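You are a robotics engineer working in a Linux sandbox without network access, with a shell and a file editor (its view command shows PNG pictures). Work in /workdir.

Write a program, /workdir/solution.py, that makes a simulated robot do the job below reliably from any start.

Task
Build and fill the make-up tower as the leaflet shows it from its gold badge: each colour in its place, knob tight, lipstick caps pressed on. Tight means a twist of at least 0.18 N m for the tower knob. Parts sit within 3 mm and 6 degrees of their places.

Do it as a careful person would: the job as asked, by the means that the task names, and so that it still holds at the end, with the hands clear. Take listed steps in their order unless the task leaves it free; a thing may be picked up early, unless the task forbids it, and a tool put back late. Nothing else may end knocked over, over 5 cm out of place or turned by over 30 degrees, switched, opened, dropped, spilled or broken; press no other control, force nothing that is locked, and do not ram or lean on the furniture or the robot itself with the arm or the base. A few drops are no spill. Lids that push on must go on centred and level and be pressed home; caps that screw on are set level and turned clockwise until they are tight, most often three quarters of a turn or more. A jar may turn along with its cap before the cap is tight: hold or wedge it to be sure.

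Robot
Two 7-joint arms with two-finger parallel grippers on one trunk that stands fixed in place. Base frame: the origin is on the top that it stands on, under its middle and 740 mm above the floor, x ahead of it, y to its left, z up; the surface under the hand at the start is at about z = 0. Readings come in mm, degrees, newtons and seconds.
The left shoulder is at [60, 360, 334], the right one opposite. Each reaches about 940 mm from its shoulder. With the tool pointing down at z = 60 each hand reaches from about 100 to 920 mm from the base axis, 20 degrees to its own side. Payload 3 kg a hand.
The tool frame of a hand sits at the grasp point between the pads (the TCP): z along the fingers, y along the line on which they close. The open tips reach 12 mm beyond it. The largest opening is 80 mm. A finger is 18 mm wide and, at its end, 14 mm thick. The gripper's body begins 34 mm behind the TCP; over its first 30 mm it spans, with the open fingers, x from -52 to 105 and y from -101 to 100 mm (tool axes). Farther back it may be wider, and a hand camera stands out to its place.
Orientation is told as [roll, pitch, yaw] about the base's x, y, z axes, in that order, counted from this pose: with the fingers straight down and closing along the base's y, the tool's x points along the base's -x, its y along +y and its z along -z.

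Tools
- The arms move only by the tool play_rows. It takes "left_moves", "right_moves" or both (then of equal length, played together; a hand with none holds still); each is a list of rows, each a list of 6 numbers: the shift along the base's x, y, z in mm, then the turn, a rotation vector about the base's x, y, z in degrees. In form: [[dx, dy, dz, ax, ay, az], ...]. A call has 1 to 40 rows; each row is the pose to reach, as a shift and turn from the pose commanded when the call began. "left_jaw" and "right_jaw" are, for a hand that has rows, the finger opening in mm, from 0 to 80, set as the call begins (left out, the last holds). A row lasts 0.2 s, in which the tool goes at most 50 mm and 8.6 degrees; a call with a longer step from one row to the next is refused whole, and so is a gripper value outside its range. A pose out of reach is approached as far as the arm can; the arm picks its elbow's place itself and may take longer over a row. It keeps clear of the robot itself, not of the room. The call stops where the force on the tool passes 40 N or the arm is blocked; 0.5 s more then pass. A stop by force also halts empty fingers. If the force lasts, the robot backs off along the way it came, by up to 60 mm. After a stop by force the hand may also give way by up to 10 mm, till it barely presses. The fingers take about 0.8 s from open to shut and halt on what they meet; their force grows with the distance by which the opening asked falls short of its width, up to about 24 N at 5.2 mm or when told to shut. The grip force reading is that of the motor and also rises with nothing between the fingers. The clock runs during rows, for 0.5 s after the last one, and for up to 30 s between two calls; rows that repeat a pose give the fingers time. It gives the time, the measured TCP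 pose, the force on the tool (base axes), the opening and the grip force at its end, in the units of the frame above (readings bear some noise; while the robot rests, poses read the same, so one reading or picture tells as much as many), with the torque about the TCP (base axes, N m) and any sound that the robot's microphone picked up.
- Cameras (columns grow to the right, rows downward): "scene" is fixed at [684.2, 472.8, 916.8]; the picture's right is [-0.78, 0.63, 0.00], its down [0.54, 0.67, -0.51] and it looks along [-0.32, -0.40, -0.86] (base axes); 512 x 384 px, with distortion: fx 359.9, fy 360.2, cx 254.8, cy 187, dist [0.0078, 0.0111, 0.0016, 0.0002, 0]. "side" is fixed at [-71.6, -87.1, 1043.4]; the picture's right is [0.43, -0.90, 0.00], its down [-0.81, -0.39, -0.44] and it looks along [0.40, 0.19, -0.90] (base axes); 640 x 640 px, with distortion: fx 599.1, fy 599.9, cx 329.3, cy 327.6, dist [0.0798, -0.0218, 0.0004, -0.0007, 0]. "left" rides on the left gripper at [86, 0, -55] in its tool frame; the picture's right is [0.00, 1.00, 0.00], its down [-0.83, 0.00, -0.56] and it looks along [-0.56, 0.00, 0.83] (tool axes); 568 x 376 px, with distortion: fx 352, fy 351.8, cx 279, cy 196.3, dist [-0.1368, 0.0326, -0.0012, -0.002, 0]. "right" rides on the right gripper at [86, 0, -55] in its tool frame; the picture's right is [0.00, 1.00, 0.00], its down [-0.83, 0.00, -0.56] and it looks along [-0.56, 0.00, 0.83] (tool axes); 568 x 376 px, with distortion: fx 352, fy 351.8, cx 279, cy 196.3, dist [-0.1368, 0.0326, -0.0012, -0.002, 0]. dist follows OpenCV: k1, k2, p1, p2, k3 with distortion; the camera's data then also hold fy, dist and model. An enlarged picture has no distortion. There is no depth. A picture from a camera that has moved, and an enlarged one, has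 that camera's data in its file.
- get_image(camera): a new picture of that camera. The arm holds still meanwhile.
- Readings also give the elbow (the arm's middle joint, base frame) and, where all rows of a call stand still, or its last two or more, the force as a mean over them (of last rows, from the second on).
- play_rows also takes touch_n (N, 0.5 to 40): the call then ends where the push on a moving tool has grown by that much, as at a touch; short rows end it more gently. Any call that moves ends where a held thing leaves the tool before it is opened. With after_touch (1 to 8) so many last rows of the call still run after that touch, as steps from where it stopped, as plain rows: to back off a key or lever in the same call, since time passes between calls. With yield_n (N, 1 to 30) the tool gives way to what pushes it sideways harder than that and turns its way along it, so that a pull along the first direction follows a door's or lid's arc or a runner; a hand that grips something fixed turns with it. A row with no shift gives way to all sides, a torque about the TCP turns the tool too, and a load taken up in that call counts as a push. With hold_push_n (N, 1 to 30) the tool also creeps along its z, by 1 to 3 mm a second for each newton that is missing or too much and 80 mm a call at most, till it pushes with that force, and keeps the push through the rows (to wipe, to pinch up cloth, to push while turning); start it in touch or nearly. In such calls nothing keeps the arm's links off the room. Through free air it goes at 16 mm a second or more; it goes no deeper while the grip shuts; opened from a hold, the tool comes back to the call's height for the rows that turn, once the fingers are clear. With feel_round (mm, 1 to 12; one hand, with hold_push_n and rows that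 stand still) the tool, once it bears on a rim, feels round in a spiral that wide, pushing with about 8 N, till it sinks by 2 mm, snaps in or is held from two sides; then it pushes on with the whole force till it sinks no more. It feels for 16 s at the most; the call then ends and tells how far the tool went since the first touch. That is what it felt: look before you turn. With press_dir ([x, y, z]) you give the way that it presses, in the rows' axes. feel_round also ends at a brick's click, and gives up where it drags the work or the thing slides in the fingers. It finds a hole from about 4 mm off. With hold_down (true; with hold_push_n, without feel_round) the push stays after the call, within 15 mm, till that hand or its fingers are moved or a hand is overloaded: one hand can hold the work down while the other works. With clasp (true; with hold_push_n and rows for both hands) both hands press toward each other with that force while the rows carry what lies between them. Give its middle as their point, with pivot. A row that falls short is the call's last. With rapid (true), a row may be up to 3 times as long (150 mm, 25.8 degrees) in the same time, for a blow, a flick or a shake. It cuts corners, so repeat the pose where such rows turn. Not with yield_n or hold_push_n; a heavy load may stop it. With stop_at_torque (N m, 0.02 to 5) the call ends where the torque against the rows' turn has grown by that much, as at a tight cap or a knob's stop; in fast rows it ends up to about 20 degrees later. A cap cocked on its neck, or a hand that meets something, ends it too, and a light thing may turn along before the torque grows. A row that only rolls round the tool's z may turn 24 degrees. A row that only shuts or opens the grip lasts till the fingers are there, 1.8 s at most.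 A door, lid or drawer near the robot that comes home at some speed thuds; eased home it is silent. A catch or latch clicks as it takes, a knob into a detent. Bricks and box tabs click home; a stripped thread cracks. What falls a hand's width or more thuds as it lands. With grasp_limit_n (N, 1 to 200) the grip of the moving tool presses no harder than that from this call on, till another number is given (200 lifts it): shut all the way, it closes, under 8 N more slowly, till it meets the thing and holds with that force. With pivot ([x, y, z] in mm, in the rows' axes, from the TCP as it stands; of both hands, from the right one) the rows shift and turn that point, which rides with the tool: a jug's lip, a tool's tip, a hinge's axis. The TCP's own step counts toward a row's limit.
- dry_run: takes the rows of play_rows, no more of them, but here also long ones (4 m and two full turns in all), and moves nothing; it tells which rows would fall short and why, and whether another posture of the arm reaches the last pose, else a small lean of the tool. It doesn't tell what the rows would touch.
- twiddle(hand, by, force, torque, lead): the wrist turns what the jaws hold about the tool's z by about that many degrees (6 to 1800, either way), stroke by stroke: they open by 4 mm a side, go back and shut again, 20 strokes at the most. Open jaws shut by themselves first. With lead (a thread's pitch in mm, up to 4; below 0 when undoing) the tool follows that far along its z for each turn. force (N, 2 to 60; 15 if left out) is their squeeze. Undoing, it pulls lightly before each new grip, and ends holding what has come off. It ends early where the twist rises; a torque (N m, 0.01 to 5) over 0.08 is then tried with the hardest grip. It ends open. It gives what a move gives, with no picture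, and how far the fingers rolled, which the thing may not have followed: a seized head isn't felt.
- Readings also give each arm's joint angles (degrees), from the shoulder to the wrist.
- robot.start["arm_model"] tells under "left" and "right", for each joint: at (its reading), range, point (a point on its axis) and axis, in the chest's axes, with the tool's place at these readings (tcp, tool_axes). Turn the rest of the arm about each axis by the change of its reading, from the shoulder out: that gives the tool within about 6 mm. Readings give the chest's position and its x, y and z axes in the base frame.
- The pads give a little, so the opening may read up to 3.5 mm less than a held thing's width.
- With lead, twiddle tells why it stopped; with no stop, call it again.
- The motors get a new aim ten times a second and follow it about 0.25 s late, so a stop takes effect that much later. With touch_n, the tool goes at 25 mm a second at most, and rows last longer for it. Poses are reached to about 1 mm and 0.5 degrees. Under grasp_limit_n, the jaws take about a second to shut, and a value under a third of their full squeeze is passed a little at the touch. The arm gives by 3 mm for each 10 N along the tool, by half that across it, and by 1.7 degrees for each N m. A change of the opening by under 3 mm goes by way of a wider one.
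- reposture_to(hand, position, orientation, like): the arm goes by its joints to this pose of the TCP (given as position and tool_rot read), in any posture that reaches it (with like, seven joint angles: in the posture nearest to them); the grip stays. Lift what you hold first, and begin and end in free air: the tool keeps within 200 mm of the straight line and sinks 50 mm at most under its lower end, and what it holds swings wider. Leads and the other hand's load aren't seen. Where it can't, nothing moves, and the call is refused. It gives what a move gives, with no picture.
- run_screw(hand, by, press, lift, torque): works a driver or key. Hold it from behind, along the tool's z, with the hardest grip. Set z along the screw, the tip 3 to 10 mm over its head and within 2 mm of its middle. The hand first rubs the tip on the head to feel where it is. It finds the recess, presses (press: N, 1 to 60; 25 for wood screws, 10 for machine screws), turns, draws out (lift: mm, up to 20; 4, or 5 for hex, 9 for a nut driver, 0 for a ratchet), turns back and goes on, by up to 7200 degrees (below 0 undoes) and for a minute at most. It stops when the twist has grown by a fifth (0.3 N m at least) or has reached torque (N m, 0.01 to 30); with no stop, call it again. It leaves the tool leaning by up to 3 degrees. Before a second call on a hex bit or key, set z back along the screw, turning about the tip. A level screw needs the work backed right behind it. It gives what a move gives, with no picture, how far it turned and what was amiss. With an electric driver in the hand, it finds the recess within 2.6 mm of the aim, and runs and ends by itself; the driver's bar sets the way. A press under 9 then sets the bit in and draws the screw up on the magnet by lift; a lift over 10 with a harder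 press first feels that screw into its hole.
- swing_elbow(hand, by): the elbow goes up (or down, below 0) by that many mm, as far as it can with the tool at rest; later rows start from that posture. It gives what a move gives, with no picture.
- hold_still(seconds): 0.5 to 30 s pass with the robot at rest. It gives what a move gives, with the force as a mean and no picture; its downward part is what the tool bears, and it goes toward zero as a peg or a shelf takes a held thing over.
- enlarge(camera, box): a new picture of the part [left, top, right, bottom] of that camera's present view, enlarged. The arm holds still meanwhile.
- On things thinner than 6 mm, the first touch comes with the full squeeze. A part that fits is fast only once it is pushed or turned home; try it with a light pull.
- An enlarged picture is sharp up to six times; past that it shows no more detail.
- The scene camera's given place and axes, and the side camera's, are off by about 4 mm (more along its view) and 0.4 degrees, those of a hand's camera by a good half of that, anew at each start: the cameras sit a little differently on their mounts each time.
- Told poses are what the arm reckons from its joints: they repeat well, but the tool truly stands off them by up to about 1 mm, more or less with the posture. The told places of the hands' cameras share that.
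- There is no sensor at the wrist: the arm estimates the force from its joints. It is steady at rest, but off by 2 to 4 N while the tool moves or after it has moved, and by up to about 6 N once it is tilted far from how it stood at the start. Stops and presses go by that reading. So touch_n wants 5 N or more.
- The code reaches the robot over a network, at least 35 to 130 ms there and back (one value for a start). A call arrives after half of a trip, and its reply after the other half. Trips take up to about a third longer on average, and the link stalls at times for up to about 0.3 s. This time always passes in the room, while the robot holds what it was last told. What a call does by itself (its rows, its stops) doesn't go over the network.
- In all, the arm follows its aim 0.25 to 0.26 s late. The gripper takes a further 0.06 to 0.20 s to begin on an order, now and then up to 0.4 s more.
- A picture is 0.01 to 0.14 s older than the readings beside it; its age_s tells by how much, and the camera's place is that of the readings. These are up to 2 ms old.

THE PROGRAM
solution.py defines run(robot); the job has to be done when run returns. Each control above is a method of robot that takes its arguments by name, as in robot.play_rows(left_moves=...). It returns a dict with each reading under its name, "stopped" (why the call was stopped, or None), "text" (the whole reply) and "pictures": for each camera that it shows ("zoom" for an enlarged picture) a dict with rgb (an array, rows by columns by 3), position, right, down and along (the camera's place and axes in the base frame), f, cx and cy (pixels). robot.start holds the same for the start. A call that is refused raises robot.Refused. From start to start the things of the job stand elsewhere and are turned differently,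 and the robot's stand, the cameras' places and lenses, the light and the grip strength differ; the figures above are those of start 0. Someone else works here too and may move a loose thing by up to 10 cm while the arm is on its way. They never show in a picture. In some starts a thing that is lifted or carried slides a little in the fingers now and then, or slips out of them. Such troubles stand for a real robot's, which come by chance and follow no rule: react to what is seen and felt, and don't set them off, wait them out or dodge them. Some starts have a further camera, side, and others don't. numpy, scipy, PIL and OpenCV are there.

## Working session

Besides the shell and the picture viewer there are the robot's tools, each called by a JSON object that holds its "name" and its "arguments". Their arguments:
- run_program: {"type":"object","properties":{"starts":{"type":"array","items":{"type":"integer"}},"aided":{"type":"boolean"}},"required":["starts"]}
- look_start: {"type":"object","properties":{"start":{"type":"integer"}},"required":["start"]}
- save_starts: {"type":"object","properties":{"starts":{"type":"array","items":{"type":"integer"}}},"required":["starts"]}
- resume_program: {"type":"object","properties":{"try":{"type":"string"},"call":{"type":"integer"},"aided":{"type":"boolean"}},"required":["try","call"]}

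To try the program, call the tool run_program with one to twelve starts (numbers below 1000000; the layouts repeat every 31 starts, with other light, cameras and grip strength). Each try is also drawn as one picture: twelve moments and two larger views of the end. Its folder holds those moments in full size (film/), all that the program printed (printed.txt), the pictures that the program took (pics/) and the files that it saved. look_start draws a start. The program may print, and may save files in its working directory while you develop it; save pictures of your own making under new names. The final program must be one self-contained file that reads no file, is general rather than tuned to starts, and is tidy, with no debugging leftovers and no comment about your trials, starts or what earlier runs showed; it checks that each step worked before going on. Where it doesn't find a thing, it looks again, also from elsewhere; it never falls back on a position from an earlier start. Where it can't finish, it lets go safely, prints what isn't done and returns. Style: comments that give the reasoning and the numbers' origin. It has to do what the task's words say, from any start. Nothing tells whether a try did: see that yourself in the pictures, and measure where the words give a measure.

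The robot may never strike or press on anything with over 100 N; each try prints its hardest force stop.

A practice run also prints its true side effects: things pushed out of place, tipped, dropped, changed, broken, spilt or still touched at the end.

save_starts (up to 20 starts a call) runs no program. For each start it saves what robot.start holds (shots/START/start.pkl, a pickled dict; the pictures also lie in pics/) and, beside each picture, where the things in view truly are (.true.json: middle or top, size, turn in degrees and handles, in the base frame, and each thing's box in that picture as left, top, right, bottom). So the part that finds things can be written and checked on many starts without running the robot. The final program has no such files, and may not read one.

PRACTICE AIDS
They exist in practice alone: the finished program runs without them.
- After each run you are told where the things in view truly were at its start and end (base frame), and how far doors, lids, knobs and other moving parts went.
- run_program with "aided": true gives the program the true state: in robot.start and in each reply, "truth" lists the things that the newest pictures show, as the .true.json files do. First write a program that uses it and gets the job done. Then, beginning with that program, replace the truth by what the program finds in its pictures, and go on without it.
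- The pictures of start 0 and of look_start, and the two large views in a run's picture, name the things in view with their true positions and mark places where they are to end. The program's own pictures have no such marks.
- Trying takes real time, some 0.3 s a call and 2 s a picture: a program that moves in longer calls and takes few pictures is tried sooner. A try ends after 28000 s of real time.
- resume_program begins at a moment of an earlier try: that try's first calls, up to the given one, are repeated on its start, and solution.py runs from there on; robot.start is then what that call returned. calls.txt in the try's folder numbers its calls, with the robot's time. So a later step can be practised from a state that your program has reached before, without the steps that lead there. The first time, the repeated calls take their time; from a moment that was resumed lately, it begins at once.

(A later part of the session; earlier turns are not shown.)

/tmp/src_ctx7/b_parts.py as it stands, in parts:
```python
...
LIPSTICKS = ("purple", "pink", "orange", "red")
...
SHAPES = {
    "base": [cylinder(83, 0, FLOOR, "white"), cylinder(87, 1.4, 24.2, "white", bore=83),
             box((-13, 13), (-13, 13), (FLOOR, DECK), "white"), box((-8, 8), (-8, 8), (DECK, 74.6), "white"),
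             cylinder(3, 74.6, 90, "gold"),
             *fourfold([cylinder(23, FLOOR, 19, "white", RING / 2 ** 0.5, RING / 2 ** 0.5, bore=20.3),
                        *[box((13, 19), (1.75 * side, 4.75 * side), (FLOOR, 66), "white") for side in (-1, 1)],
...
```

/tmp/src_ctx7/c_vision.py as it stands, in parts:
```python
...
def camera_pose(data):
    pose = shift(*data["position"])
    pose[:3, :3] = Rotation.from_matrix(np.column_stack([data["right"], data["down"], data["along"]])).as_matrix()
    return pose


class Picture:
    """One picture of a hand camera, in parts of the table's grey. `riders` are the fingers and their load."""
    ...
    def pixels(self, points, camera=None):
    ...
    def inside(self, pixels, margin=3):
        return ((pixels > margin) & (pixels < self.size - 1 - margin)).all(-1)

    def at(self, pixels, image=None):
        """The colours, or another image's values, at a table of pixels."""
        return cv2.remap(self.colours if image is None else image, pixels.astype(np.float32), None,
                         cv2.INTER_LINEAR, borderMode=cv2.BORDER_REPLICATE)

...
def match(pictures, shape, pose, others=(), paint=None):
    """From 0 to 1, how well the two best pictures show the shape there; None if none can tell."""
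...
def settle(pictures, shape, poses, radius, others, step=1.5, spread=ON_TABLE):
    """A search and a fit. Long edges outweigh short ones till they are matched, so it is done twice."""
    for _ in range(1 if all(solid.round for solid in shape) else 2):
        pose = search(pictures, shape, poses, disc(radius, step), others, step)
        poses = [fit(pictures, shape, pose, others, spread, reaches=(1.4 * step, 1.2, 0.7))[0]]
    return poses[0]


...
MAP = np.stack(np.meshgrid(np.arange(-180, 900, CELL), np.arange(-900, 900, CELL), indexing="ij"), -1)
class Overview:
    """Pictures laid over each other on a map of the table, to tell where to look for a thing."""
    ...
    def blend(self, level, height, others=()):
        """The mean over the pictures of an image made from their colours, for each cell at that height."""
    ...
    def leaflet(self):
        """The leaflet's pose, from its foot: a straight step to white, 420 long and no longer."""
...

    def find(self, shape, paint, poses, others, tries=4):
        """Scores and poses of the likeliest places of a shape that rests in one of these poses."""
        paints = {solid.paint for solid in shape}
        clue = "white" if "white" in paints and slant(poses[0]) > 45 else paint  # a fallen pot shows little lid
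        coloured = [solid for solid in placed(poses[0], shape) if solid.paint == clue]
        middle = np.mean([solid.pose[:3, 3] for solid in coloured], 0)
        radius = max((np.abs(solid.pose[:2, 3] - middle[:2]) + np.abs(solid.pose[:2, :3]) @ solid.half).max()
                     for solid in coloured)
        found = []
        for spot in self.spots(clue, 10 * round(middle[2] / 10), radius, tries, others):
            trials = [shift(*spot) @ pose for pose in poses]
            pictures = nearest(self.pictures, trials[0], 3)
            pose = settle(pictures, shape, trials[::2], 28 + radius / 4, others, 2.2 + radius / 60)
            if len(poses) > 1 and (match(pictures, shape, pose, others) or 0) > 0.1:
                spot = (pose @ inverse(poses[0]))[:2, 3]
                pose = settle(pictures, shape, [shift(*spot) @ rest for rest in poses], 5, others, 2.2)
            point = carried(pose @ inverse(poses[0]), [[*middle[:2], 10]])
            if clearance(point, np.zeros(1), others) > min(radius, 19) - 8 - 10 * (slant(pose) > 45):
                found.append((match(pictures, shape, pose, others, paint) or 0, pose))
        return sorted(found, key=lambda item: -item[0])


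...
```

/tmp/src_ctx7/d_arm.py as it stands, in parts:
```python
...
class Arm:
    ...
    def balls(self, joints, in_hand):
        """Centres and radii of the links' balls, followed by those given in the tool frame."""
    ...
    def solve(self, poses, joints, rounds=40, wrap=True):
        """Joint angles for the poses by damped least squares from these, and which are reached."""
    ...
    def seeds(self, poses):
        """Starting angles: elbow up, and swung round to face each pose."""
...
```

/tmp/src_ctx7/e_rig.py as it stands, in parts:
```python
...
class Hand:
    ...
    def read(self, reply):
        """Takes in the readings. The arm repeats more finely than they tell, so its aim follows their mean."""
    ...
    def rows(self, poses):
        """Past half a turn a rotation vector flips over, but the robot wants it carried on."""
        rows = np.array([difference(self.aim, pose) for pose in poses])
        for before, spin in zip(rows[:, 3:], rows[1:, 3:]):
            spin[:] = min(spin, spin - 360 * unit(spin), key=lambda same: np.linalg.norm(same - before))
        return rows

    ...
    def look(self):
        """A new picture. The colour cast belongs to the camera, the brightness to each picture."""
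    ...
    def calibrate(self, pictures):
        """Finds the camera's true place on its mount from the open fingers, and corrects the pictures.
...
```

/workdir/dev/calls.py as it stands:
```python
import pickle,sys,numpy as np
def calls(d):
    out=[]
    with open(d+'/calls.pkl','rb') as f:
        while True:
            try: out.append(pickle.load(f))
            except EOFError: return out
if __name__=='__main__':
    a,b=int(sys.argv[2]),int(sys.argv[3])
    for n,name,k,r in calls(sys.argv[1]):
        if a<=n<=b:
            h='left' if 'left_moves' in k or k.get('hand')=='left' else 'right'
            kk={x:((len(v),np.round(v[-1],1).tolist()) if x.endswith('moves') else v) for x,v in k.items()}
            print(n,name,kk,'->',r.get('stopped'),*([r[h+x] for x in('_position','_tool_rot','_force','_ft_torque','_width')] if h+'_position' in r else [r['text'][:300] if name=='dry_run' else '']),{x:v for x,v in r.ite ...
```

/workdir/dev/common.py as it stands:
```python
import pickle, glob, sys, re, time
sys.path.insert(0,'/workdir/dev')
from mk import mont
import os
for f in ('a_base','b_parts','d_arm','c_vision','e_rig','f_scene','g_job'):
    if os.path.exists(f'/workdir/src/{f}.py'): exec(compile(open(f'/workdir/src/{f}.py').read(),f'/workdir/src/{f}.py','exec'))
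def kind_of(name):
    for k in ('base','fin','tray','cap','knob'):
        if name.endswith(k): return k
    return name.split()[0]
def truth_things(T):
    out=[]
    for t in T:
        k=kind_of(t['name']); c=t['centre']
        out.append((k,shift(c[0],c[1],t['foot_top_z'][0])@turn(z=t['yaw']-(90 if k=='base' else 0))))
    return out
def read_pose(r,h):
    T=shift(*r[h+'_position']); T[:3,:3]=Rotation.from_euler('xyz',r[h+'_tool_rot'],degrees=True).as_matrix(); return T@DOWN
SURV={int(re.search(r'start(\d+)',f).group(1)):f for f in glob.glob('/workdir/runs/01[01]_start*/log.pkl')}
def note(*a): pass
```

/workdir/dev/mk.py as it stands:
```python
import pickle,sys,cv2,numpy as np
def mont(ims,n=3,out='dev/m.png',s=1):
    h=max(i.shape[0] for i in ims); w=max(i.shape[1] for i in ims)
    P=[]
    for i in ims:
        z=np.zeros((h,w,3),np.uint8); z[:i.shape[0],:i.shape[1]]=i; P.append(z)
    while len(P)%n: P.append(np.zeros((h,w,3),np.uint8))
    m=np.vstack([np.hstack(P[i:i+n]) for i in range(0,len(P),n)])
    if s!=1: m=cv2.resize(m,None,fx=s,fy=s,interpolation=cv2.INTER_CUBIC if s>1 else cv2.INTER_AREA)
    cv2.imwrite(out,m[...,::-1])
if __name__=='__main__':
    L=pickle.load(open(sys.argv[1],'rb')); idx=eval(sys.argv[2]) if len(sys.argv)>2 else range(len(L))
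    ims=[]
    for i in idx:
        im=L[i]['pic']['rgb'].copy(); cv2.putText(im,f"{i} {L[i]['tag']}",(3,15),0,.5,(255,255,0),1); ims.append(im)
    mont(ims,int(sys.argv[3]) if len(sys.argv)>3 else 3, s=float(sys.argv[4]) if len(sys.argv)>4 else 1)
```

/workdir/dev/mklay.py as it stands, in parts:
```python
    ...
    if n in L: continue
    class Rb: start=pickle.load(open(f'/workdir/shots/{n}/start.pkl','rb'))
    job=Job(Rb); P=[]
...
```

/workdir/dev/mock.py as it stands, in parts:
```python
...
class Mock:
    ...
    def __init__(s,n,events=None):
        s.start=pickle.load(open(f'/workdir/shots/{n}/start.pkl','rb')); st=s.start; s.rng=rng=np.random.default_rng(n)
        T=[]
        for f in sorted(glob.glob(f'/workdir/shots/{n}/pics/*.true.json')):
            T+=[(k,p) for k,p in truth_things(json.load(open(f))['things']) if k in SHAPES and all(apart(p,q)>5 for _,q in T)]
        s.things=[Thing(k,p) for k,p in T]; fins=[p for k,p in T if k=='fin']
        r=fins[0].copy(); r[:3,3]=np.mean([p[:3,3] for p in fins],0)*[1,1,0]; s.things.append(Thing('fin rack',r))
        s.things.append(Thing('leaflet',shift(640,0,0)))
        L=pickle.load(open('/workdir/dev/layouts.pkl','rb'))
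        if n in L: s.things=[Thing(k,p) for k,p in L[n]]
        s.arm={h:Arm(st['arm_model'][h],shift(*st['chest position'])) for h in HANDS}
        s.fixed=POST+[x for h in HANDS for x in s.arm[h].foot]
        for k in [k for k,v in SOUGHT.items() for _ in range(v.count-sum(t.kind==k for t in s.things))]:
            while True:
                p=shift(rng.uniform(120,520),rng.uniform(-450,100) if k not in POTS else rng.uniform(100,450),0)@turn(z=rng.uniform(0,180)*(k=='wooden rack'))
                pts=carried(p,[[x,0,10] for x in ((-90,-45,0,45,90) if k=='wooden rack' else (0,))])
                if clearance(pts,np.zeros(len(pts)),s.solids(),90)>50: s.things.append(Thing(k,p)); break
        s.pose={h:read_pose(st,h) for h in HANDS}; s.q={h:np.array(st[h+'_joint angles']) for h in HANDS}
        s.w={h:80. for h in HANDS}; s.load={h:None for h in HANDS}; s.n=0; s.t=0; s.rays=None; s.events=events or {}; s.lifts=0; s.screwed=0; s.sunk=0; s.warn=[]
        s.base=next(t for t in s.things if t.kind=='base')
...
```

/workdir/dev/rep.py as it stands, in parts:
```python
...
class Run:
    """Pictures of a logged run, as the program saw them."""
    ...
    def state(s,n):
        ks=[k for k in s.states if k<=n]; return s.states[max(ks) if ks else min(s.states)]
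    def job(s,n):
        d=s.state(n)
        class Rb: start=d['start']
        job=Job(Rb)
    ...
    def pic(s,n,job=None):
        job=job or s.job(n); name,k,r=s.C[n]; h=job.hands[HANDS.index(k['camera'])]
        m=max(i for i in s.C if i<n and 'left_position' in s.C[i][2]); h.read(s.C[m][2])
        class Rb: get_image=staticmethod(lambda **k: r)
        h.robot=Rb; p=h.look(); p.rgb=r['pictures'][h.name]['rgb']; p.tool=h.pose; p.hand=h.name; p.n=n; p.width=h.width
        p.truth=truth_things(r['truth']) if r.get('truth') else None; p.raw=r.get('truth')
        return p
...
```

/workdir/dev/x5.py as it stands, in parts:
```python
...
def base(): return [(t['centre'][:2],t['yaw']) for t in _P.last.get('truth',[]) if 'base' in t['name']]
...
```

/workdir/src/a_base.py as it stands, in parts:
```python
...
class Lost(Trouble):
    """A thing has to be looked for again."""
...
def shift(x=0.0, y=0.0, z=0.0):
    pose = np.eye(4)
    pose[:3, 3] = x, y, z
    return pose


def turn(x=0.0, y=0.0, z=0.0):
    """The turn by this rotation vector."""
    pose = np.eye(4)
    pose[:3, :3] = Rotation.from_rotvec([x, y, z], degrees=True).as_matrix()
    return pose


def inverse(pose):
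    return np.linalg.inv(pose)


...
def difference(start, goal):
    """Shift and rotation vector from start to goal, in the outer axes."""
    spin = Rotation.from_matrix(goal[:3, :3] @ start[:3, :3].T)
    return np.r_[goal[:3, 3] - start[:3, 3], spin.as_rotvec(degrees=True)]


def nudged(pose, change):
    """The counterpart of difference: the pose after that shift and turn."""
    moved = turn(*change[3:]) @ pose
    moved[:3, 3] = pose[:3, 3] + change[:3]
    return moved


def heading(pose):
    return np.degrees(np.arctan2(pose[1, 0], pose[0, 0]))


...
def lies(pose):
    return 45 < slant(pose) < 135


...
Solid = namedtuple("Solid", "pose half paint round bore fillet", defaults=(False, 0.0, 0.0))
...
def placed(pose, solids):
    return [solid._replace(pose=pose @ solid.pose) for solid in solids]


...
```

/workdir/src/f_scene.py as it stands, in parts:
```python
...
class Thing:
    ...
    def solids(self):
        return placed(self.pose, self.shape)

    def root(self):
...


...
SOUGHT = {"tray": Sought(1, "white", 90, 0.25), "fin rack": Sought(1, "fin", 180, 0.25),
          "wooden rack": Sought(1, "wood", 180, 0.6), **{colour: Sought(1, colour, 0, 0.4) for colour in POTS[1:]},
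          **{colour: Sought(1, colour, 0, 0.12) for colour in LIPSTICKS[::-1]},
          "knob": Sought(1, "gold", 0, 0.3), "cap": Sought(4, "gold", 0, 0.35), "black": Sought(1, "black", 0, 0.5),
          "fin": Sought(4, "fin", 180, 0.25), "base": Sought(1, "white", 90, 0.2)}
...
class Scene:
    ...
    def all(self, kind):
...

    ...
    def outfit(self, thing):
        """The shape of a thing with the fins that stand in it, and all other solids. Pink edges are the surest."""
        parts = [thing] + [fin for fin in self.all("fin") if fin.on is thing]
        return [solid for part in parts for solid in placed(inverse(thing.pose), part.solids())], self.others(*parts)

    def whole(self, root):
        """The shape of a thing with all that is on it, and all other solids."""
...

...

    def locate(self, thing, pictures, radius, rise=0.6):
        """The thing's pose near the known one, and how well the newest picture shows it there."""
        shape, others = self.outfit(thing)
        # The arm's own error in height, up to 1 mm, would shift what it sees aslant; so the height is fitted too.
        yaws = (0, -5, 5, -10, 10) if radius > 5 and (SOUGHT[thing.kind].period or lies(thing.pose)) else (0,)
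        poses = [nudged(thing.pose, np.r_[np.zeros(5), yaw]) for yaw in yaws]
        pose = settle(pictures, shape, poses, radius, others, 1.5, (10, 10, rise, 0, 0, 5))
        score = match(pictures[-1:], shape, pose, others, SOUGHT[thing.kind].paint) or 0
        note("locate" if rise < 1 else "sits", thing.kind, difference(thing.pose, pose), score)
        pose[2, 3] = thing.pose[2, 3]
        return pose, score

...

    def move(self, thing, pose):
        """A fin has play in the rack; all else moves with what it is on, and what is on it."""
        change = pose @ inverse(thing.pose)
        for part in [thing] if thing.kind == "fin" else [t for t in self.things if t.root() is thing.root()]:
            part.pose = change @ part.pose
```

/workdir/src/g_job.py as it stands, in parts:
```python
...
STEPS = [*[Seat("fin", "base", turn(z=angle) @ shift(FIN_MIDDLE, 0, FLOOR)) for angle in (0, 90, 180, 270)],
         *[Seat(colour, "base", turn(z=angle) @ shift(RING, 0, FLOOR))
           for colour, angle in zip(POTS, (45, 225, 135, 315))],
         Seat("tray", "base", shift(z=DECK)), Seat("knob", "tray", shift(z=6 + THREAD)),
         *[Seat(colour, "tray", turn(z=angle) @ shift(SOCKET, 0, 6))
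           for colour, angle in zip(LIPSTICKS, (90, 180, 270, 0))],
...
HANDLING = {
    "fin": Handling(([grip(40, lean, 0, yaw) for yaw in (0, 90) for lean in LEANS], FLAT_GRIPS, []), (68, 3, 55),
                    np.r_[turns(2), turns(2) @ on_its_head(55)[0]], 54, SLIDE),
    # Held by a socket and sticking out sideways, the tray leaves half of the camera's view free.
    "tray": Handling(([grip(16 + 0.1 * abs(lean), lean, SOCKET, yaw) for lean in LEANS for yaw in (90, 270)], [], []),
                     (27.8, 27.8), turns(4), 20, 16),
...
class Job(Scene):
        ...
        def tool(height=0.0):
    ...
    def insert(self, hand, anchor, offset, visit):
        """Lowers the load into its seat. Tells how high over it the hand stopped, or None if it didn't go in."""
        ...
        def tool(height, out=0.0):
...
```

```bash
cd /workdir; python3 - <<'E'
def sub(f,a,b):
    s=open(f).read(); assert a in s,(f,a); open(f,'w').write(s.replace(a,b,1))
f='src/f_scene.py'
sub(f,'''        """The shape of a thing with the fins that stand in it, and all other solids. Pink edges are the surest."""
        parts = [thing] + [fin for fin in self.all("fin") if fin.on is thing]
''','''        """The shape of a thing with its fins or lipsticks, whose colours give sure edges, and all other solids."""
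        parts = [thing] + [part for part in self.things if part.on is thing and part.kind in ("fin", *LIPSTICKS)]
''')
s=open(f).read(); i=s.index('    def locate'); j=s.index('    def move(')
s=s[:i]+'''    def locate(self, thing, pictures, radius, rise=0.6, whole=False):
        """The thing's pose near the known one, and how well the newest picture shows it there."""
        shape, others = self.whole(thing) if whole else self.outfit(thing)
        yaws = (0, -5, 5, -10, 10) if radius > 5 and (SOUGHT[thing.kind].period or lies(thing.pose)) else (0,)
        poses = [nudged(thing.pose, np.r_[np.zeros(5), yaw]) for yaw in yaws]
        # The arm's own error in height, up to 1 mm, would shift what it sees aslant; so the height is fitted too.
        pose = settle(pictures, shape, poses, radius, others, 1.5, (10, 10, rise, 0, 0, 5))
        score = match(pictures[-1:], shape, pose, others, SOUGHT[thing.kind].paint) or 0
        note("locate" if rise < 1 else "sits", thing.kind, difference(thing.pose, pose), score)
        pose[2, 3] = thing.pose[2, 3]
        return pose, score

    def confirm(self, thing, pictures, radius):
        """Brings the pose of a thing, or of the tower that it is part of, up to date."""
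        in_tower = thing.root() is self.base
        if in_tower and radius > 5:  # a white part by itself may also match when it is turned
            self.move(self.base, self.locate(self.base, pictures, radius, whole=True)[0])
        pose, score = self.locate(thing, pictures, 1 if in_tower else radius)
        self.move(thing, pose)
        least = SOUGHT[thing.kind].least
        if in_tower:
            # Even in the hand's shade the tower matches by 0.19, and at a wrong place by 0.11 at the most.
            shape, others = self.whole(self.base)
            score, least = match(pictures[-1:], shape, self.base.pose, others) or 0, 0.14
            note("tower", score)
        if score < least:
            raise Lost(thing)

'''+s[j:]
open(f,'w').write(s)
E
cat > dev/t35.py <<'E'
import sys; sys.path.insert(0,'/workdir/dev')
from rep import *
import common
for pat in sys.argv[1:]:
    R=Run(pat); L=[l.split() for l in open(R.d+'/notes.txt')]
    downs=[int(l[0]) for l in L if l[1]=='down']; out=[]; t0=time.time()
    for n in downs:
        n1,n2=[k for k in range(n-4,n) if R.C[k][0]=='get_image'][-2:]
        st=R.state(n); done=st['done']; seat=STEPS[done]
        if seat.anchor!='tray' and 'all' not in os.environ.get('W','') or n>520 and '37' in pat: continue
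        job=R.job(n); a,=job.all(seat.anchor)
        if a.root() is not job.base: continue
        T=R.C[n2][2]['truth']; tr=[t for t in T if t['name'].endswith(seat.anchor)]
        if not tr: continue
        job.move(job.base,shift(*np.random.default_rng(n).normal(0,1,2))@job.base.pose@turn(z=np.random.default_rng(n+1).normal(0,2)))
        P=[R.pic(n1,job),R.pic(n2,job)]
        cand=[t for t in job.all(seat.kind) if not t.on or t.on.kind=='fin rack']
        for p in P: p.riders=p.riders[:4]+placed(p.tool@inverse(HANDLING[seat.kind].grips[0][0]),SHAPES[seat.kind])
        try: job.confirm(a,P[:1],12); job.confirm(a,P,2)
        except Lost: out.append('LOST%d'%n); continue
        c=tr[0]['centre']; e=(heading(a.pose)-tr[0]['yaw']+45)%90-45
        out.append('%s%d %.1f/%.1f'%(seat.kind[0],n,np.hypot(*(a.pose[:2,3]-c[:2])),e))
    print(pat,out,round(time.time()-t0))
E
export OMP_NUM_THREADS=1; python3 dev/t35.py 029_start37 029_start50 025_start0 & python3 dev/t35.py 029_start41 025_start4 025_start5; wait
```

```text
Traceback (most recent call last):
  File "/workdir/dev/t35.py", line 11, in <module>
    job=R.job(n); a,=job.all(seat.anchor)
  File "/workdir/dev/rep.py", line 13, in job
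    job=Job(Rb)
  File "/workdir/src/f_scene.py", line 41, in __init__
    self.things, self.base, self.setbacks = [], None, (Trouble, robot.Refused)
                                                                ^^^^^^^^^^^^^
AttributeError: type object 'Rb' has no attribute 'Refused'
Traceback (most recent call last):
  File "/workdir/dev/t35.py", line 11, in <module>
    job=R.job(n); a,=job.all(seat.anchor)
  File "/workdir/dev/rep.py", line 13, in job
    job=Job(Rb)
  File "/workdir/src/f_scene.py", line 41, in __init__
    self.things, self.base, self.setbacks = [], None, (Trouble, robot.Refused)
                                                                ^^^^^^^^^^^^^
AttributeError: type object 'Rb' has no attribute 'Refused'
```

```bash
cd /workdir; sed -i "s/class Rb: start=d\['start'\]/class Rb: start=d['start']; Refused=RuntimeError/" dev/rep.py; sed -i "s/class Rb: start=pickle.load(open(f'\/workdir\/shots\/{n}\/start.pkl','rb'))/class Rb: Refused=RuntimeError; start=pickle.load(open(f'\/workdir\/shots\/{n}\/start.pkl','rb'))/" dev/mklay.py
export OMP_NUM_THREADS=1; python3 dev/t35.py 029_start37 029_start50 025_start0 & python3 dev/t35.py 029_start41 025_start4 025_start5; wait
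```

```text
029_start41 ['k215 0.9/-0.2', 'p338 0.4/-0.5', 'p372 1.1/-0.6', 'o391 0.7/-0.6', 'r409 0.5/-0.4', 'c427 0.8/-0.5', 'c448 1.0/-0.7', 'c469 0.9/-0.4', 'c491 0.8/-2.0'] 19
025_start4 ['k380 0.8/-0.2', 'p520 0.5/0.2', 'p539 0.8/0.4', 'o558 0.6/0.2', 'r576 0.8/0.3', 'c595 0.7/0.3', 'c616 0.7/0.5'] 16
025_start5 ['k224 1.0/-0.6', 'p333 1.8/0.0', 'p354 0.3/0.0', 'o373 1.4/-0.3', 'r391 1.6/-0.3', 'c409 1.4/-0.2', 'c430 1.3/-0.1', 'c451 1.2/-0.1', 'c472 1.5/-0.2'] 18
029_start37 ['k229 0.5/0.5', 'p355 0.5/0.5', 'p374 0.3/0.3', 'o392 0.5/0.3', 'r411 0.3/0.3', 'c429 0.6/0.2', 'c451 0.4/0.1', 'c472 0.5/0.2', 'c496 0.7/0.3', 'c503 0.3/0.5'] 22
029_start50 ['k321 0.6/-0.1', 'p432 0.7/0.2', 'p450 0.3/0.3', 'o469 0.5/0.2', 'r488 0.4/-0.0', 'c507 0.8/0.4', 'c529 0.8/0.2', 'c550 0.8/0.1', 'c572 0.5/0.0', 'c579 0.5/0.1'] 21
025_start0 ['k252 0.5/0.1', 'p363 0.2/0.2', 'p382 0.8/-0.1', 'o401 0.2/0.3', 'r420 0.5/0.3', 'c439 0.6/0.3', 'c461 0.6/0.6', 'c482 0.3/0.6', 'c504 0.3/0.3'] 18
```

```bash
cd /workdir; awk '$1>395 && $1<500' runs/029_start54/notes.txt | cut -c1-170 | grep -v "cap \[\|black \[" | head -30; python3 - <<'E'
import sys; sys.path.insert(0,'dev')
from calls import calls
for n,name,k,r in calls('runs/029_start54'):
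    if (447<n<460 or 494<n<499) and 'right_position' in r:
        print(n,name,r['right_position'],r['right_tool_rot'],[round(x) for x in r['right_joint angles']],r['right_elbow'],(r['stopped'] or '')[:90],len(k.get('right_moves',[])))
E
```

```text
397 grasp None 19.1 [-0.19 0.25 0.47 -0.15 -0.22 0.20] [-2.10 1.40 0.40]
398 ASIDE
400 DROPPED purple <362.2 -248.7 179.7|-151.5 s1.5> stopped in row 25 (right hand): the held thing left the tool; the commanded pose is now the measured one thud, thud
400 TROUBLE Lost("the purple lipstick isn't where it was")
411 purple [[0.64 <387.5 -148.7 10.0|82.8 s90.0>] [0.10 <414.5 -163.2 0.0|0.1>] [0.03 <447.5 -164.5 0.0|0.1>]]
411 TROUBLE Lost("the purple lipstick can't be gripped")
424 purple [[0.49 <388.0 -149.7 10.0|84.3 s90.0>] [0.01 <437.7 -137.9 0.0|0.1>]]
424 TROUBLE Lost("the purple lipstick can't be gripped")
435 purple [[0.35 <388.0 -149.6 10.0|84.5 s90.0>] [0.00 <436.9 -133.1 0.0|-0.1>]]
435 TROUBLE Lost("the purple lipstick can't be gripped")
446 purple [[0.20 <388.0 -149.9 10.0|84.7 s90.0>] [0.01 <446.4 -161.9 0.0|0.0>]]
446 TROUBLE Lost("the purple lipstick can't be gripped")
456 TROUBLE Trouble("the right hand didn't arrive (stopped in row 9 (right hand): the arm was blocked (forearm on something outside); the commanded pose is now the measur
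458 UNTWIST right [52.8 -37.0 -14.5 158.7 -9.9 57.7 58.4] [-14.2 -40.9 -0.40 122.1 -0.20 98.7 -14.4] None
479 purple [[0.08 <387.3 -149.2 10.0|84.1 s90.0>] [0.06 <403.0 -165.2 0.0|0.0>] [0.04 <449.2 -155.2 0.0|0.1>]]
498 TROUBLE Trouble("the right hand didn't arrive (stopped in row 5 (right hand): the force on the tool passed its limit at 40 N (the readings are from after the stop); t
448 play_rows [383.7, -88.6, 277.5] [0.1, -0.2, 157.8] [81, -23, -40, 146, -18, 54, -104] [102.1, -431.0, 650.0]  22
449 play_rows [440.1, -59.2, 265.3] [-0.1, 0.1, -120.1] [104, -14, -65, 136, -16, 52, -190] [143.1, -381.9, 648.9]  12
452 play_rows [384.0, -56.8, 266.8] [-0.3, 0.0, 82.5] [77, -15, -33, 143, -11, 50, -31] [100.0, -387.1, 657.2]  22
453 play_rows [336.2, -59.9, 264.8] [0.3, -0.1, -59.9] [57, -20, -10, 150, -4, 49, 111] [56.0, -392.0, 658.8]  20
456 play_rows [296.3, -131.1, 266.7] [0.1, 0.1, -13.1] [58, -36, -15, 162, -11, 54, 66] [14.1, -476.2, 636.0] stopped in row 9 (right hand): the arm was blocked (forearm on something outside); the com 10
457 play_rows [324.1, -150.4, 292.5] [0.3, 0.2, -12.0] [53, -37, -14, 159, -10, 58, 58] [-0.0, -473.0, 635.1] stopped in row 4 (right hand): the arm was blocked (forearm on something outside); the com 13
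458 reposture_to [359.9, -439.9, 559.9] [0.0, 0.0, -0.2] [-14, -41, 0, 122, 0, 99, -14] [-79.8, -325.0, 627.0]  0
459 play_rows [359.8, -440.1, 559.8] [0.0, 0.0, -0.2] [-14, -41, 0, 122, 0, 99, -14] [-79.8, -325.0, 627.0]  0
496 play_rows [359.9, -439.9, 559.9] [0.1, 0.0, 0.2] [-7, -41, -4, 122, -3, 99, -11] [-85.0, -348.0, 625.8]  0
498 play_rows [410.4, -475.4, 497.3] [2.1, 10.3, -10.3] [-10, -27, -6, 120, -2, 98, -5] [-9.9, -356.9, 653.1] stopped in row 5 (right hand): the force on the tool passed its limit at 40 N (the reading 8
```

View /workdir/runs/029_start54/film.png

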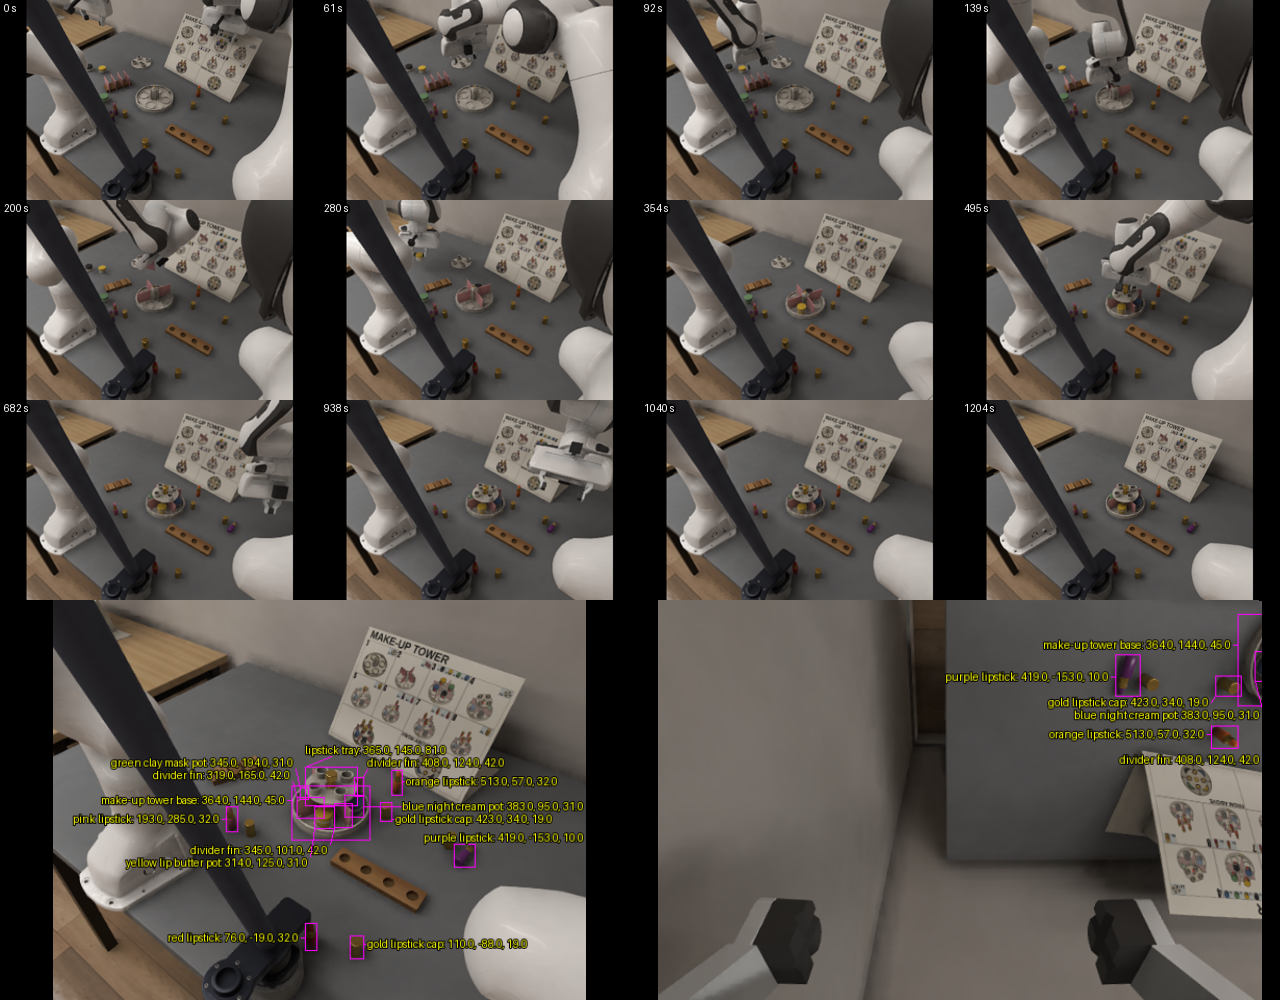

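```bash
cd /workdir; cat > dev/t36.py <<'E'
import sys; sys.path.insert(0,'/workdir/dev')
from common import *
G=np.stack(np.meshgrid(np.arange(1000,-400,-10.),np.arange(1100,-1100,-10.),indexing='ij'),-1); G=np.dstack([G,0*G[...,0]])
ims=[]
for n in range(31):
    st=pickle.load(open(f'/workdir/shots/{n}/start.pkl','rb')); out=np.zeros((*G.shape[:2],3),np.uint8)
    for c in ('left','right','scene','side'):
        if c not in st['pictures']: continue
        d=st['pictures'][c]; p=Picture(d,np.ones(3),camera_pose(d),[]); px=p.pixels(G); m=p.inside(px)&((G-p.camera[:3,3])@p.camera[:3,2]>0)
        g=np.median(d['rgb'].reshape(-1,3),0).mean(); out[m]=np.clip(p.at(px)*110/g,0,255)[m]
    for y in (560,-560): out[::3,int((1100-y)/10)]=(255,0,0)
    cv2.putText(out,str(n),(3,15),0,.5,(255,255,0),1); ims.append(out)
ims.append(0*ims[0]); mont(ims,6)
E
python3 dev/t36.py
```

```text
(no output)
```

View /workdir/dev/m.png

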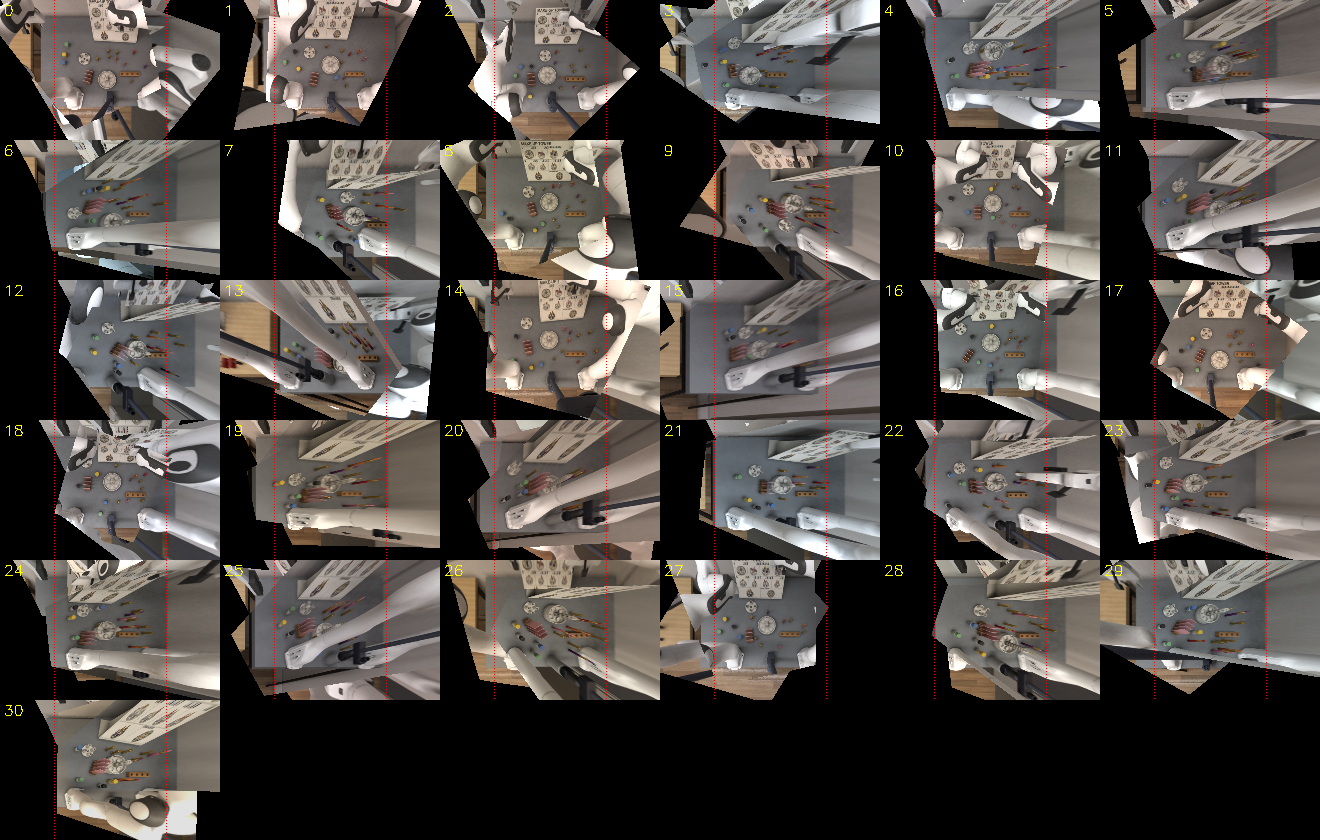

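```bash
cd /workdir; cat > dev/surv.py <<'E'
import sys; sys.path.insert(0,'/workdir/dev')
from rep import *
def surveys():
    """name -> survey pictures (cached)"""
    f='/tmp/surveys.pkl'; S=pickle.load(open(f,'rb')) if os.path.exists(f) else {}; new=False
    for d in sorted(glob.glob('/workdir/runs/02[159]_start*')+glob.glob('/workdir/runs/0[3-9]*_start*')):
        name=os.path.basename(d)
        if name in S or not os.path.exists(d+'/calls.pkl'): continue
        C={n:(nm,k,r) for n,nm,k,r in itertools.islice(calls(d),60)}
        if min(C)>1: continue
        n0=int(name.split('start')[1])%31; st=pickle.load(open(f'/workdir/shots/{n0}/start.pkl','rb'))
        class Rb: start=st; Refused=RuntimeError
        job=Job(Rb); P=[]
        for h in job.hands:
            Q=[]
            for n in [n for n in C if C[n][0]=='get_image' and C[n][1]['camera']==h.name and n<=22][:5]:
                h.read(C[n-1][2]); r=C[n][2]
                class R2: get_image=staticmethod(lambda **k: r)
                h.robot=R2; Q.append(h.look())
            h.calibrate(Q); P+=Q
        S[name]=[vars(p) for p in P]; new=True
        for p in S[name]: p['riders']=[tuple(r) for r in p['riders']]; p['colours']=p['colours'].astype(np.float16)
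    if new: pickle.dump(S,open(f,'wb'))
    out={}
    for k,L in S.items():
        out[k]=[]
        for v in L:
            p=Picture.__new__(Picture); vars(p).update(v); p.riders=[Solid(*r) for r in p.riders]; p.colours=p.colours.astype(np.float32); out[k].append(p)
    return out
if __name__=='__main__':
    ims=[]
    for k,P in surveys().items():
        O=Overview(P); im=np.dstack([np.nan_to_num(O.blend(lambda c:c[...,i],0)) for i in range(3)])[::-1,::-1]
        im=np.clip(im*120,0,255).astype(np.uint8)[:,300:].copy(); lf=O.leaflet(); im[::4,65]=(255,0,0)
        cv2.putText(im,k[9:]+' %d %d'%(lf[1,3],heading(lf)),(3,15),0,.5,(255,255,0),1); ims.append(im)
    mont(ims,8)
E
cat dev/calls.py | head -12; OMP_NUM_THREADS=1 python3 dev/surv.py
```

```text
import pickle,sys,numpy as np
def calls(d):
    out=[]
    with open(d+'/calls.pkl','rb') as f:
        while True:
            try: out.append(pickle.load(f))
            except EOFError: return out
if __name__=='__main__':
    a,b=int(sys.argv[2]),int(sys.argv[3])
    for n,name,k,r in calls(sys.argv[1]):
        if a<=n<=b:
            h='left' if 'left_moves' in k or k.get('hand')=='left' else 'right'
```

View /workdir/dev/m.png

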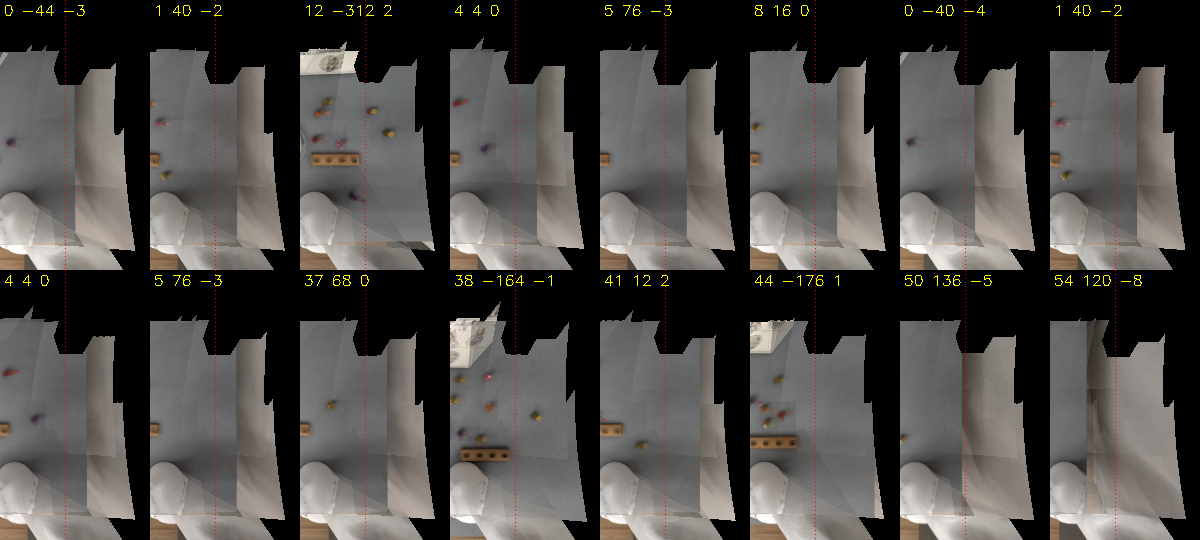

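```bash
cd /workdir; cat > dev/t37.py <<'E'
import sys; sys.path.insert(0,'/workdir/dev')
from rep import *
np.set_printoptions(linewidth=200,suppress=True)
st=pickle.load(open('/workdir/shots/0/start.pkl','rb'))
class Rb: start=st; Refused=RuntimeError
job=Job(Rb); rows=[]
for d in glob.glob('/workdir/runs/02[59]_start*'):
    for n,name,k,r in calls(d):
        if name=='dry_run' and not rows: print(r['text'][:400],list(r))
        for h in job.hands:
            if h.name+'_moves' in k and name=='play_rows':
                rows.append((h,np.array(r[h.name+'_joint angles']),read_pose(r,h.name),d[-7:],n))
for h in job.hands:
    S=[x for x in rows if x[0] is h]; q=np.array([x[1] for x in S]); P=np.array([x[2] for x in S]); qn=h.arm.solve(P,h.arm.seeds(P))[0]
    def out(q):
        c,r=h.arm.balls(q,np.zeros((0,4))); return (c[...,1]*h.side+r).max(1)
    a,b=out(q),out(qn); print(h.name,len(a),np.percentile(a,[50,90,97,99,100]),np.percentile(a-b,[1,10,50,90,97,99,100]),(a>560).sum(),((a>560)&(b<530)).sum(),(b>530).sum())
    for i in np.flatnonzero((a>560)&(b<530))[::6][:12]: print(S[i][3:],np.round(q[i]),np.round(P[i][:3,3]),round(a[i]),round(b[i]))
    if h.side<0: print([(round(a[i]),round(b[i])) for i,x in enumerate(S) if x[3]=='start54' and x[4] in(456,457)])
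E
OMP_NUM_THREADS=1 python3 dev/t37.py 2>&1 | cut -c1-420 | tail -32
```

```text
left 1993 [484.97133043 492.23879067 589.27071651 655.01255334 769.97930727] [-32.25384044  -1.65949058  13.99507787  30.93500063  40.68615906  86.14371438 278.22976849] 73 24 63
('start54', 59) [ 34. -29. -69. 169. -29.  40.  61.] [327. 445. 124.] 604 504
('start54', 78) [ 54. -68. -91. 160. -67.  68. -87.] [361. 429. 125.] 770 492
('start54', 88) [  82.  -23.  -62.  164.  -29.   47. -159.] [320. 227. 134.] 563 482
('_start4', 109) [  80.  -19.  -97.  152.  -24.   51. -159.] [385. 429. 111.] 593 492
right 1194 [482.12394538 545.05135468 571.52374787 630.04793194 653.0182684 ] [-30.80315031  -4.96205546  16.0020569   32.80449221  46.18164676  85.9580747  136.93403841] 55 5 153
('start54', 37) [ 45. -28. -31. 120. -14.  85. -18.] [ 487. -315.  483.] 562 490
[(579, 547), (572, 535)]
```

```bash
cd /workdir; cat > dev/t38.py <<'E'
import sys,glob; sys.path.insert(0,'/workdir/dev')
from calls import calls
import numpy as np,os
for d in sorted(glob.glob(sys.argv[1])):
    if not os.path.exists(d+'/calls.pkl'): continue
    C=calls(d); t0=None; lifts=0; out=[]
    if C[0][0]>1: continue
    for n,name,k,r in C:
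        for h in('left','right'):
            if k.get(h+'_jaw')==0 and k.get('grasp_limit_n')==200 and r[h+'_width']>1.2: t0=r['time']; w=r[h+'_width']; lifts+=1
            if h+'_moves' in k and 'left the tool' in (r.get('stopped') or ''): out.append(f"n{n} lift#{lifts} w{w} +{r['time']-t0:.1f}s z{r[h+'_position'][2]:.0f}")
    print(d[-11:],lifts,out)
E
python3 dev/t38.py 'runs/02[0-59]_start*'
```

```text
/020_start1 0 []
/020_start4 0 []Traceback (most recent call last):
  File "/workdir/dev/t38.py", line 11, in <module>
    if h+'_moves' in k and 'left the tool' in (r.get('stopped') or ''): out.append(f"n{n} lift#{lifts} w{w} +{r['time']-t0:.1f}s z{r[h+'_position'][2]:.0f}")
                                                                                                         ^
NameError: name 'w' is not defined
```

```bash
cd /workdir; sed -i "s/if k.get(h+'_jaw')==0 and k.get('grasp_limit_n')==200 and/if k.get(h+'_jaw')==0 and len(k[h+'_moves'])==1 and/; s/t0=None; lifts=0/t0=0; w=0; lifts=0/" dev/t38.py; python3 dev/t38.py 'runs/0[12][0-59]_start*'
```

```text
/012_start1 1 []
/013_start1 0 []
/013_start2 0 []
/013_start4 0 []
/014_start1 5 []
/014_start2 11 []
/014_start4 4 []
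/019_start1 1 []
/019_start4 2 []
/020_start1 7 []
/020_start4 5 []
/020_start5 25 ['n165 lift#7 w37.9 +2.0s z112']
/020_start8 43 ['n621 lift#43 w25.0 +1.7s z110']
/021_start0 0 []
/021_start1 56 ['n197 lift#8 w37.9 +4.2s z210', 'n456 lift#28 w25.2 +4.7s z104', 'n581 lift#35 w25.2 +3.9s z104', 'n693 lift#42 w25.2 +7.2s z104', 'n787 lift#47 w25.2 +5.3s z105']
021_start12 29 ['n348 lift#25 w25.2 +7.5s z104']
/021_start4 40 ['n571 lift#34 w25.4 +5.3s z104', 'n711 lift#40 w25.1 +7.5s z106']
/021_start5 52 ['n489 lift#31 w25.2 +4.7s z105', 'n554 lift#34 w25.2 +4.1s z104', 'n637 lift#40 w25.2 +4.2s z104', 'n750 lift#46 w25.2 +7.2s z105', 'n861 lift#52 w25.0 +5.2s z104']
/021_start8 37 ['n398 lift#28 w25.3 +7.5s z104', 'n558 lift#37 w25.3 +4.1s z104']
/025_start0 29 []
/025_start1 31 ['n177 lift#8 w37.9 +2.4s z112', 'n668 lift#31 w19.7 +291.1s z289']
/025_start4 31 ['n176 lift#7 w37.8 +4.2s z223']
/025_start5 28 []
029_start37 51 []
029_start38 0 []
029_start41 31 []
029_start44 0 []
029_start50 35 []
029_start54 24 ['n126 lift#5 w38.2 +2.2s z112', 'n198 lift#9 w38.0 +2.4s z112', 'n400 lift#24 w19.1 +7.6s z210']
```

```bash
cd /workdir; python3 - <<'E'
def sub(f,a,b):
    s=open(f).read(); assert a in s,(f,a); open(f,'w').write(s.replace(a,b,1))
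sub('src/c_vision.py','''    def find(self, shape, paint, poses, others, tries=4):''','''    def width(self, side):
        """How far the table reaches to that side: to a straight step in colour, or else as far as it is seen."""
        levels = np.dstack([self.blend(lambda colours: np.log(colours[..., k] + 0.03), 0) for k in range(3)])
        levels = levels[np.abs(MAP[:, 0, 0] - 330) < 230, ::side]
        steps, ys = np.ma.masked_invalid(levels[:, 4:] - levels[:, :-4]), side * MAP[0, ::side, 1][2:-2]
        seen = (steps[..., 0].count(0) > 0.4 * len(steps)) & (ys > 420)  # the arms' feet stand on it
        sizes = np.linalg.norm(np.ma.median(steps, 0).filled(0), axis=1) * seen
        note("width", side, ys[sizes.argmax()], sizes.max(), ys[seen].max(), np.sort(sizes[np.abs(ys - ys[sizes.argmax()]) > 30])[-1])
        return ys[sizes.argmax()] if sizes.max() > 0.12 else ys[seen].max(initial=420)

    def find(self, shape, paint, poses, others, tries=4):''')
E
cat > dev/t39.py <<'E'
import sys; sys.path.insert(0,'/workdir/dev')
from surv import *
import common
common.note=lambda *a: print(np.round(a[1:],2).tolist(),end=' ')
for k,P in surveys().items():
    O=Overview(P); print(k,O.width(-1),O.width(1))
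E
OMP_NUM_THREADS=1 python3 dev/t39.py; python3 - <<'E'
import sys; sys.path.insert(0,'/workdir/dev')
from calls import calls
print([r['text'][:300] for n,name,k,r in calls('/workdir/runs/029_start50') if name=='dry_run' and n in(68,69,70)])
E
```

```text
[-1.0, 596.0, 0.36, 788.0, 0.19] [1.0, 764.0, 2.07, 812.0, 1.51] 021_start0 596.0 764.0
[-1.0, 648.0, 0.27, 784.0, 0.15] [1.0, 752.0, 1.61, 804.0, 1.26] 021_start1 648.0 752.0
[-1.0, 492.0, 0.06, 788.0, 0.05] [1.0, 552.0, 1.54, 804.0, 1.12] 021_start12 788.0 552.0
[-1.0, 644.0, 0.23, 784.0, 0.14] [1.0, 752.0, 1.54, 808.0, 1.33] 021_start4 644.0 752.0
[-1.0, 644.0, 0.35, 788.0, 0.15] [1.0, 716.0, 1.97, 804.0, 1.62] 021_start5 644.0 716.0
[-1.0, 648.0, 0.28, 788.0, 0.16] [1.0, 720.0, 1.6, 812.0, 1.59] 021_start8 648.0 720.0
[-1.0, 596.0, 0.34, 788.0, 0.18] [1.0, 764.0, 2.07, 816.0, 1.52] 025_start0 596.0 764.0
[-1.0, 644.0, 0.3, 788.0, 0.16] [1.0, 752.0, 1.61, 804.0, 1.3] 025_start1 644.0 752.0
[-1.0, 644.0, 0.24, 788.0, 0.14] [1.0, 752.0, 1.54, 808.0, 1.37] 025_start4 644.0 752.0
[-1.0, 644.0, 0.36, 788.0, 0.15] [1.0, 716.0, 1.9, 804.0, 1.62] 025_start5 644.0 716.0
[-1.0, 648.0, 0.31, 788.0, 0.15] [1.0, 748.0, 1.57, 804.0, 1.05] 029_start37 648.0 748.0
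[-1.0, 492.0, 0.07, 796.0, 0.06] [1.0, 552.0, 1.41, 804.0, 0.8] 029_start38 796.0 552.0
[-1.0, 696.0, 0.15, 788.0, 0.12] [1.0, 700.0, 1.59, 808.0, 0.95] 029_start41 696.0 700.0
[-1.0, 488.0, 0.09, 784.0, 0.05] [1.0, 604.0, 1.56, 808.0, 0.91] 029_start44 784.0 604.0
[-1.0, 548.0, 0.6, 784.0, 0.22] [1.0, 752.0, 1.01, 808.0, 0.62] 029_start50 548.0 752.0
[-1.0, 448.0, 0.51, 792.0, 0.3] [1.0, 428.0, 0.08, 812.0, 0.07] 029_start54 448.0 812.0
['every row is in reach', "left hand would fall short: row 4 (row 4: the arm would meet the robot's body; short by 21.0 mm and 0.0 degrees; no clear posture reaches the last pose from here; it does with the tool turned by [3.0, 10.0, 11.0] degrees about the base axes)", 'every row is in reach']
```

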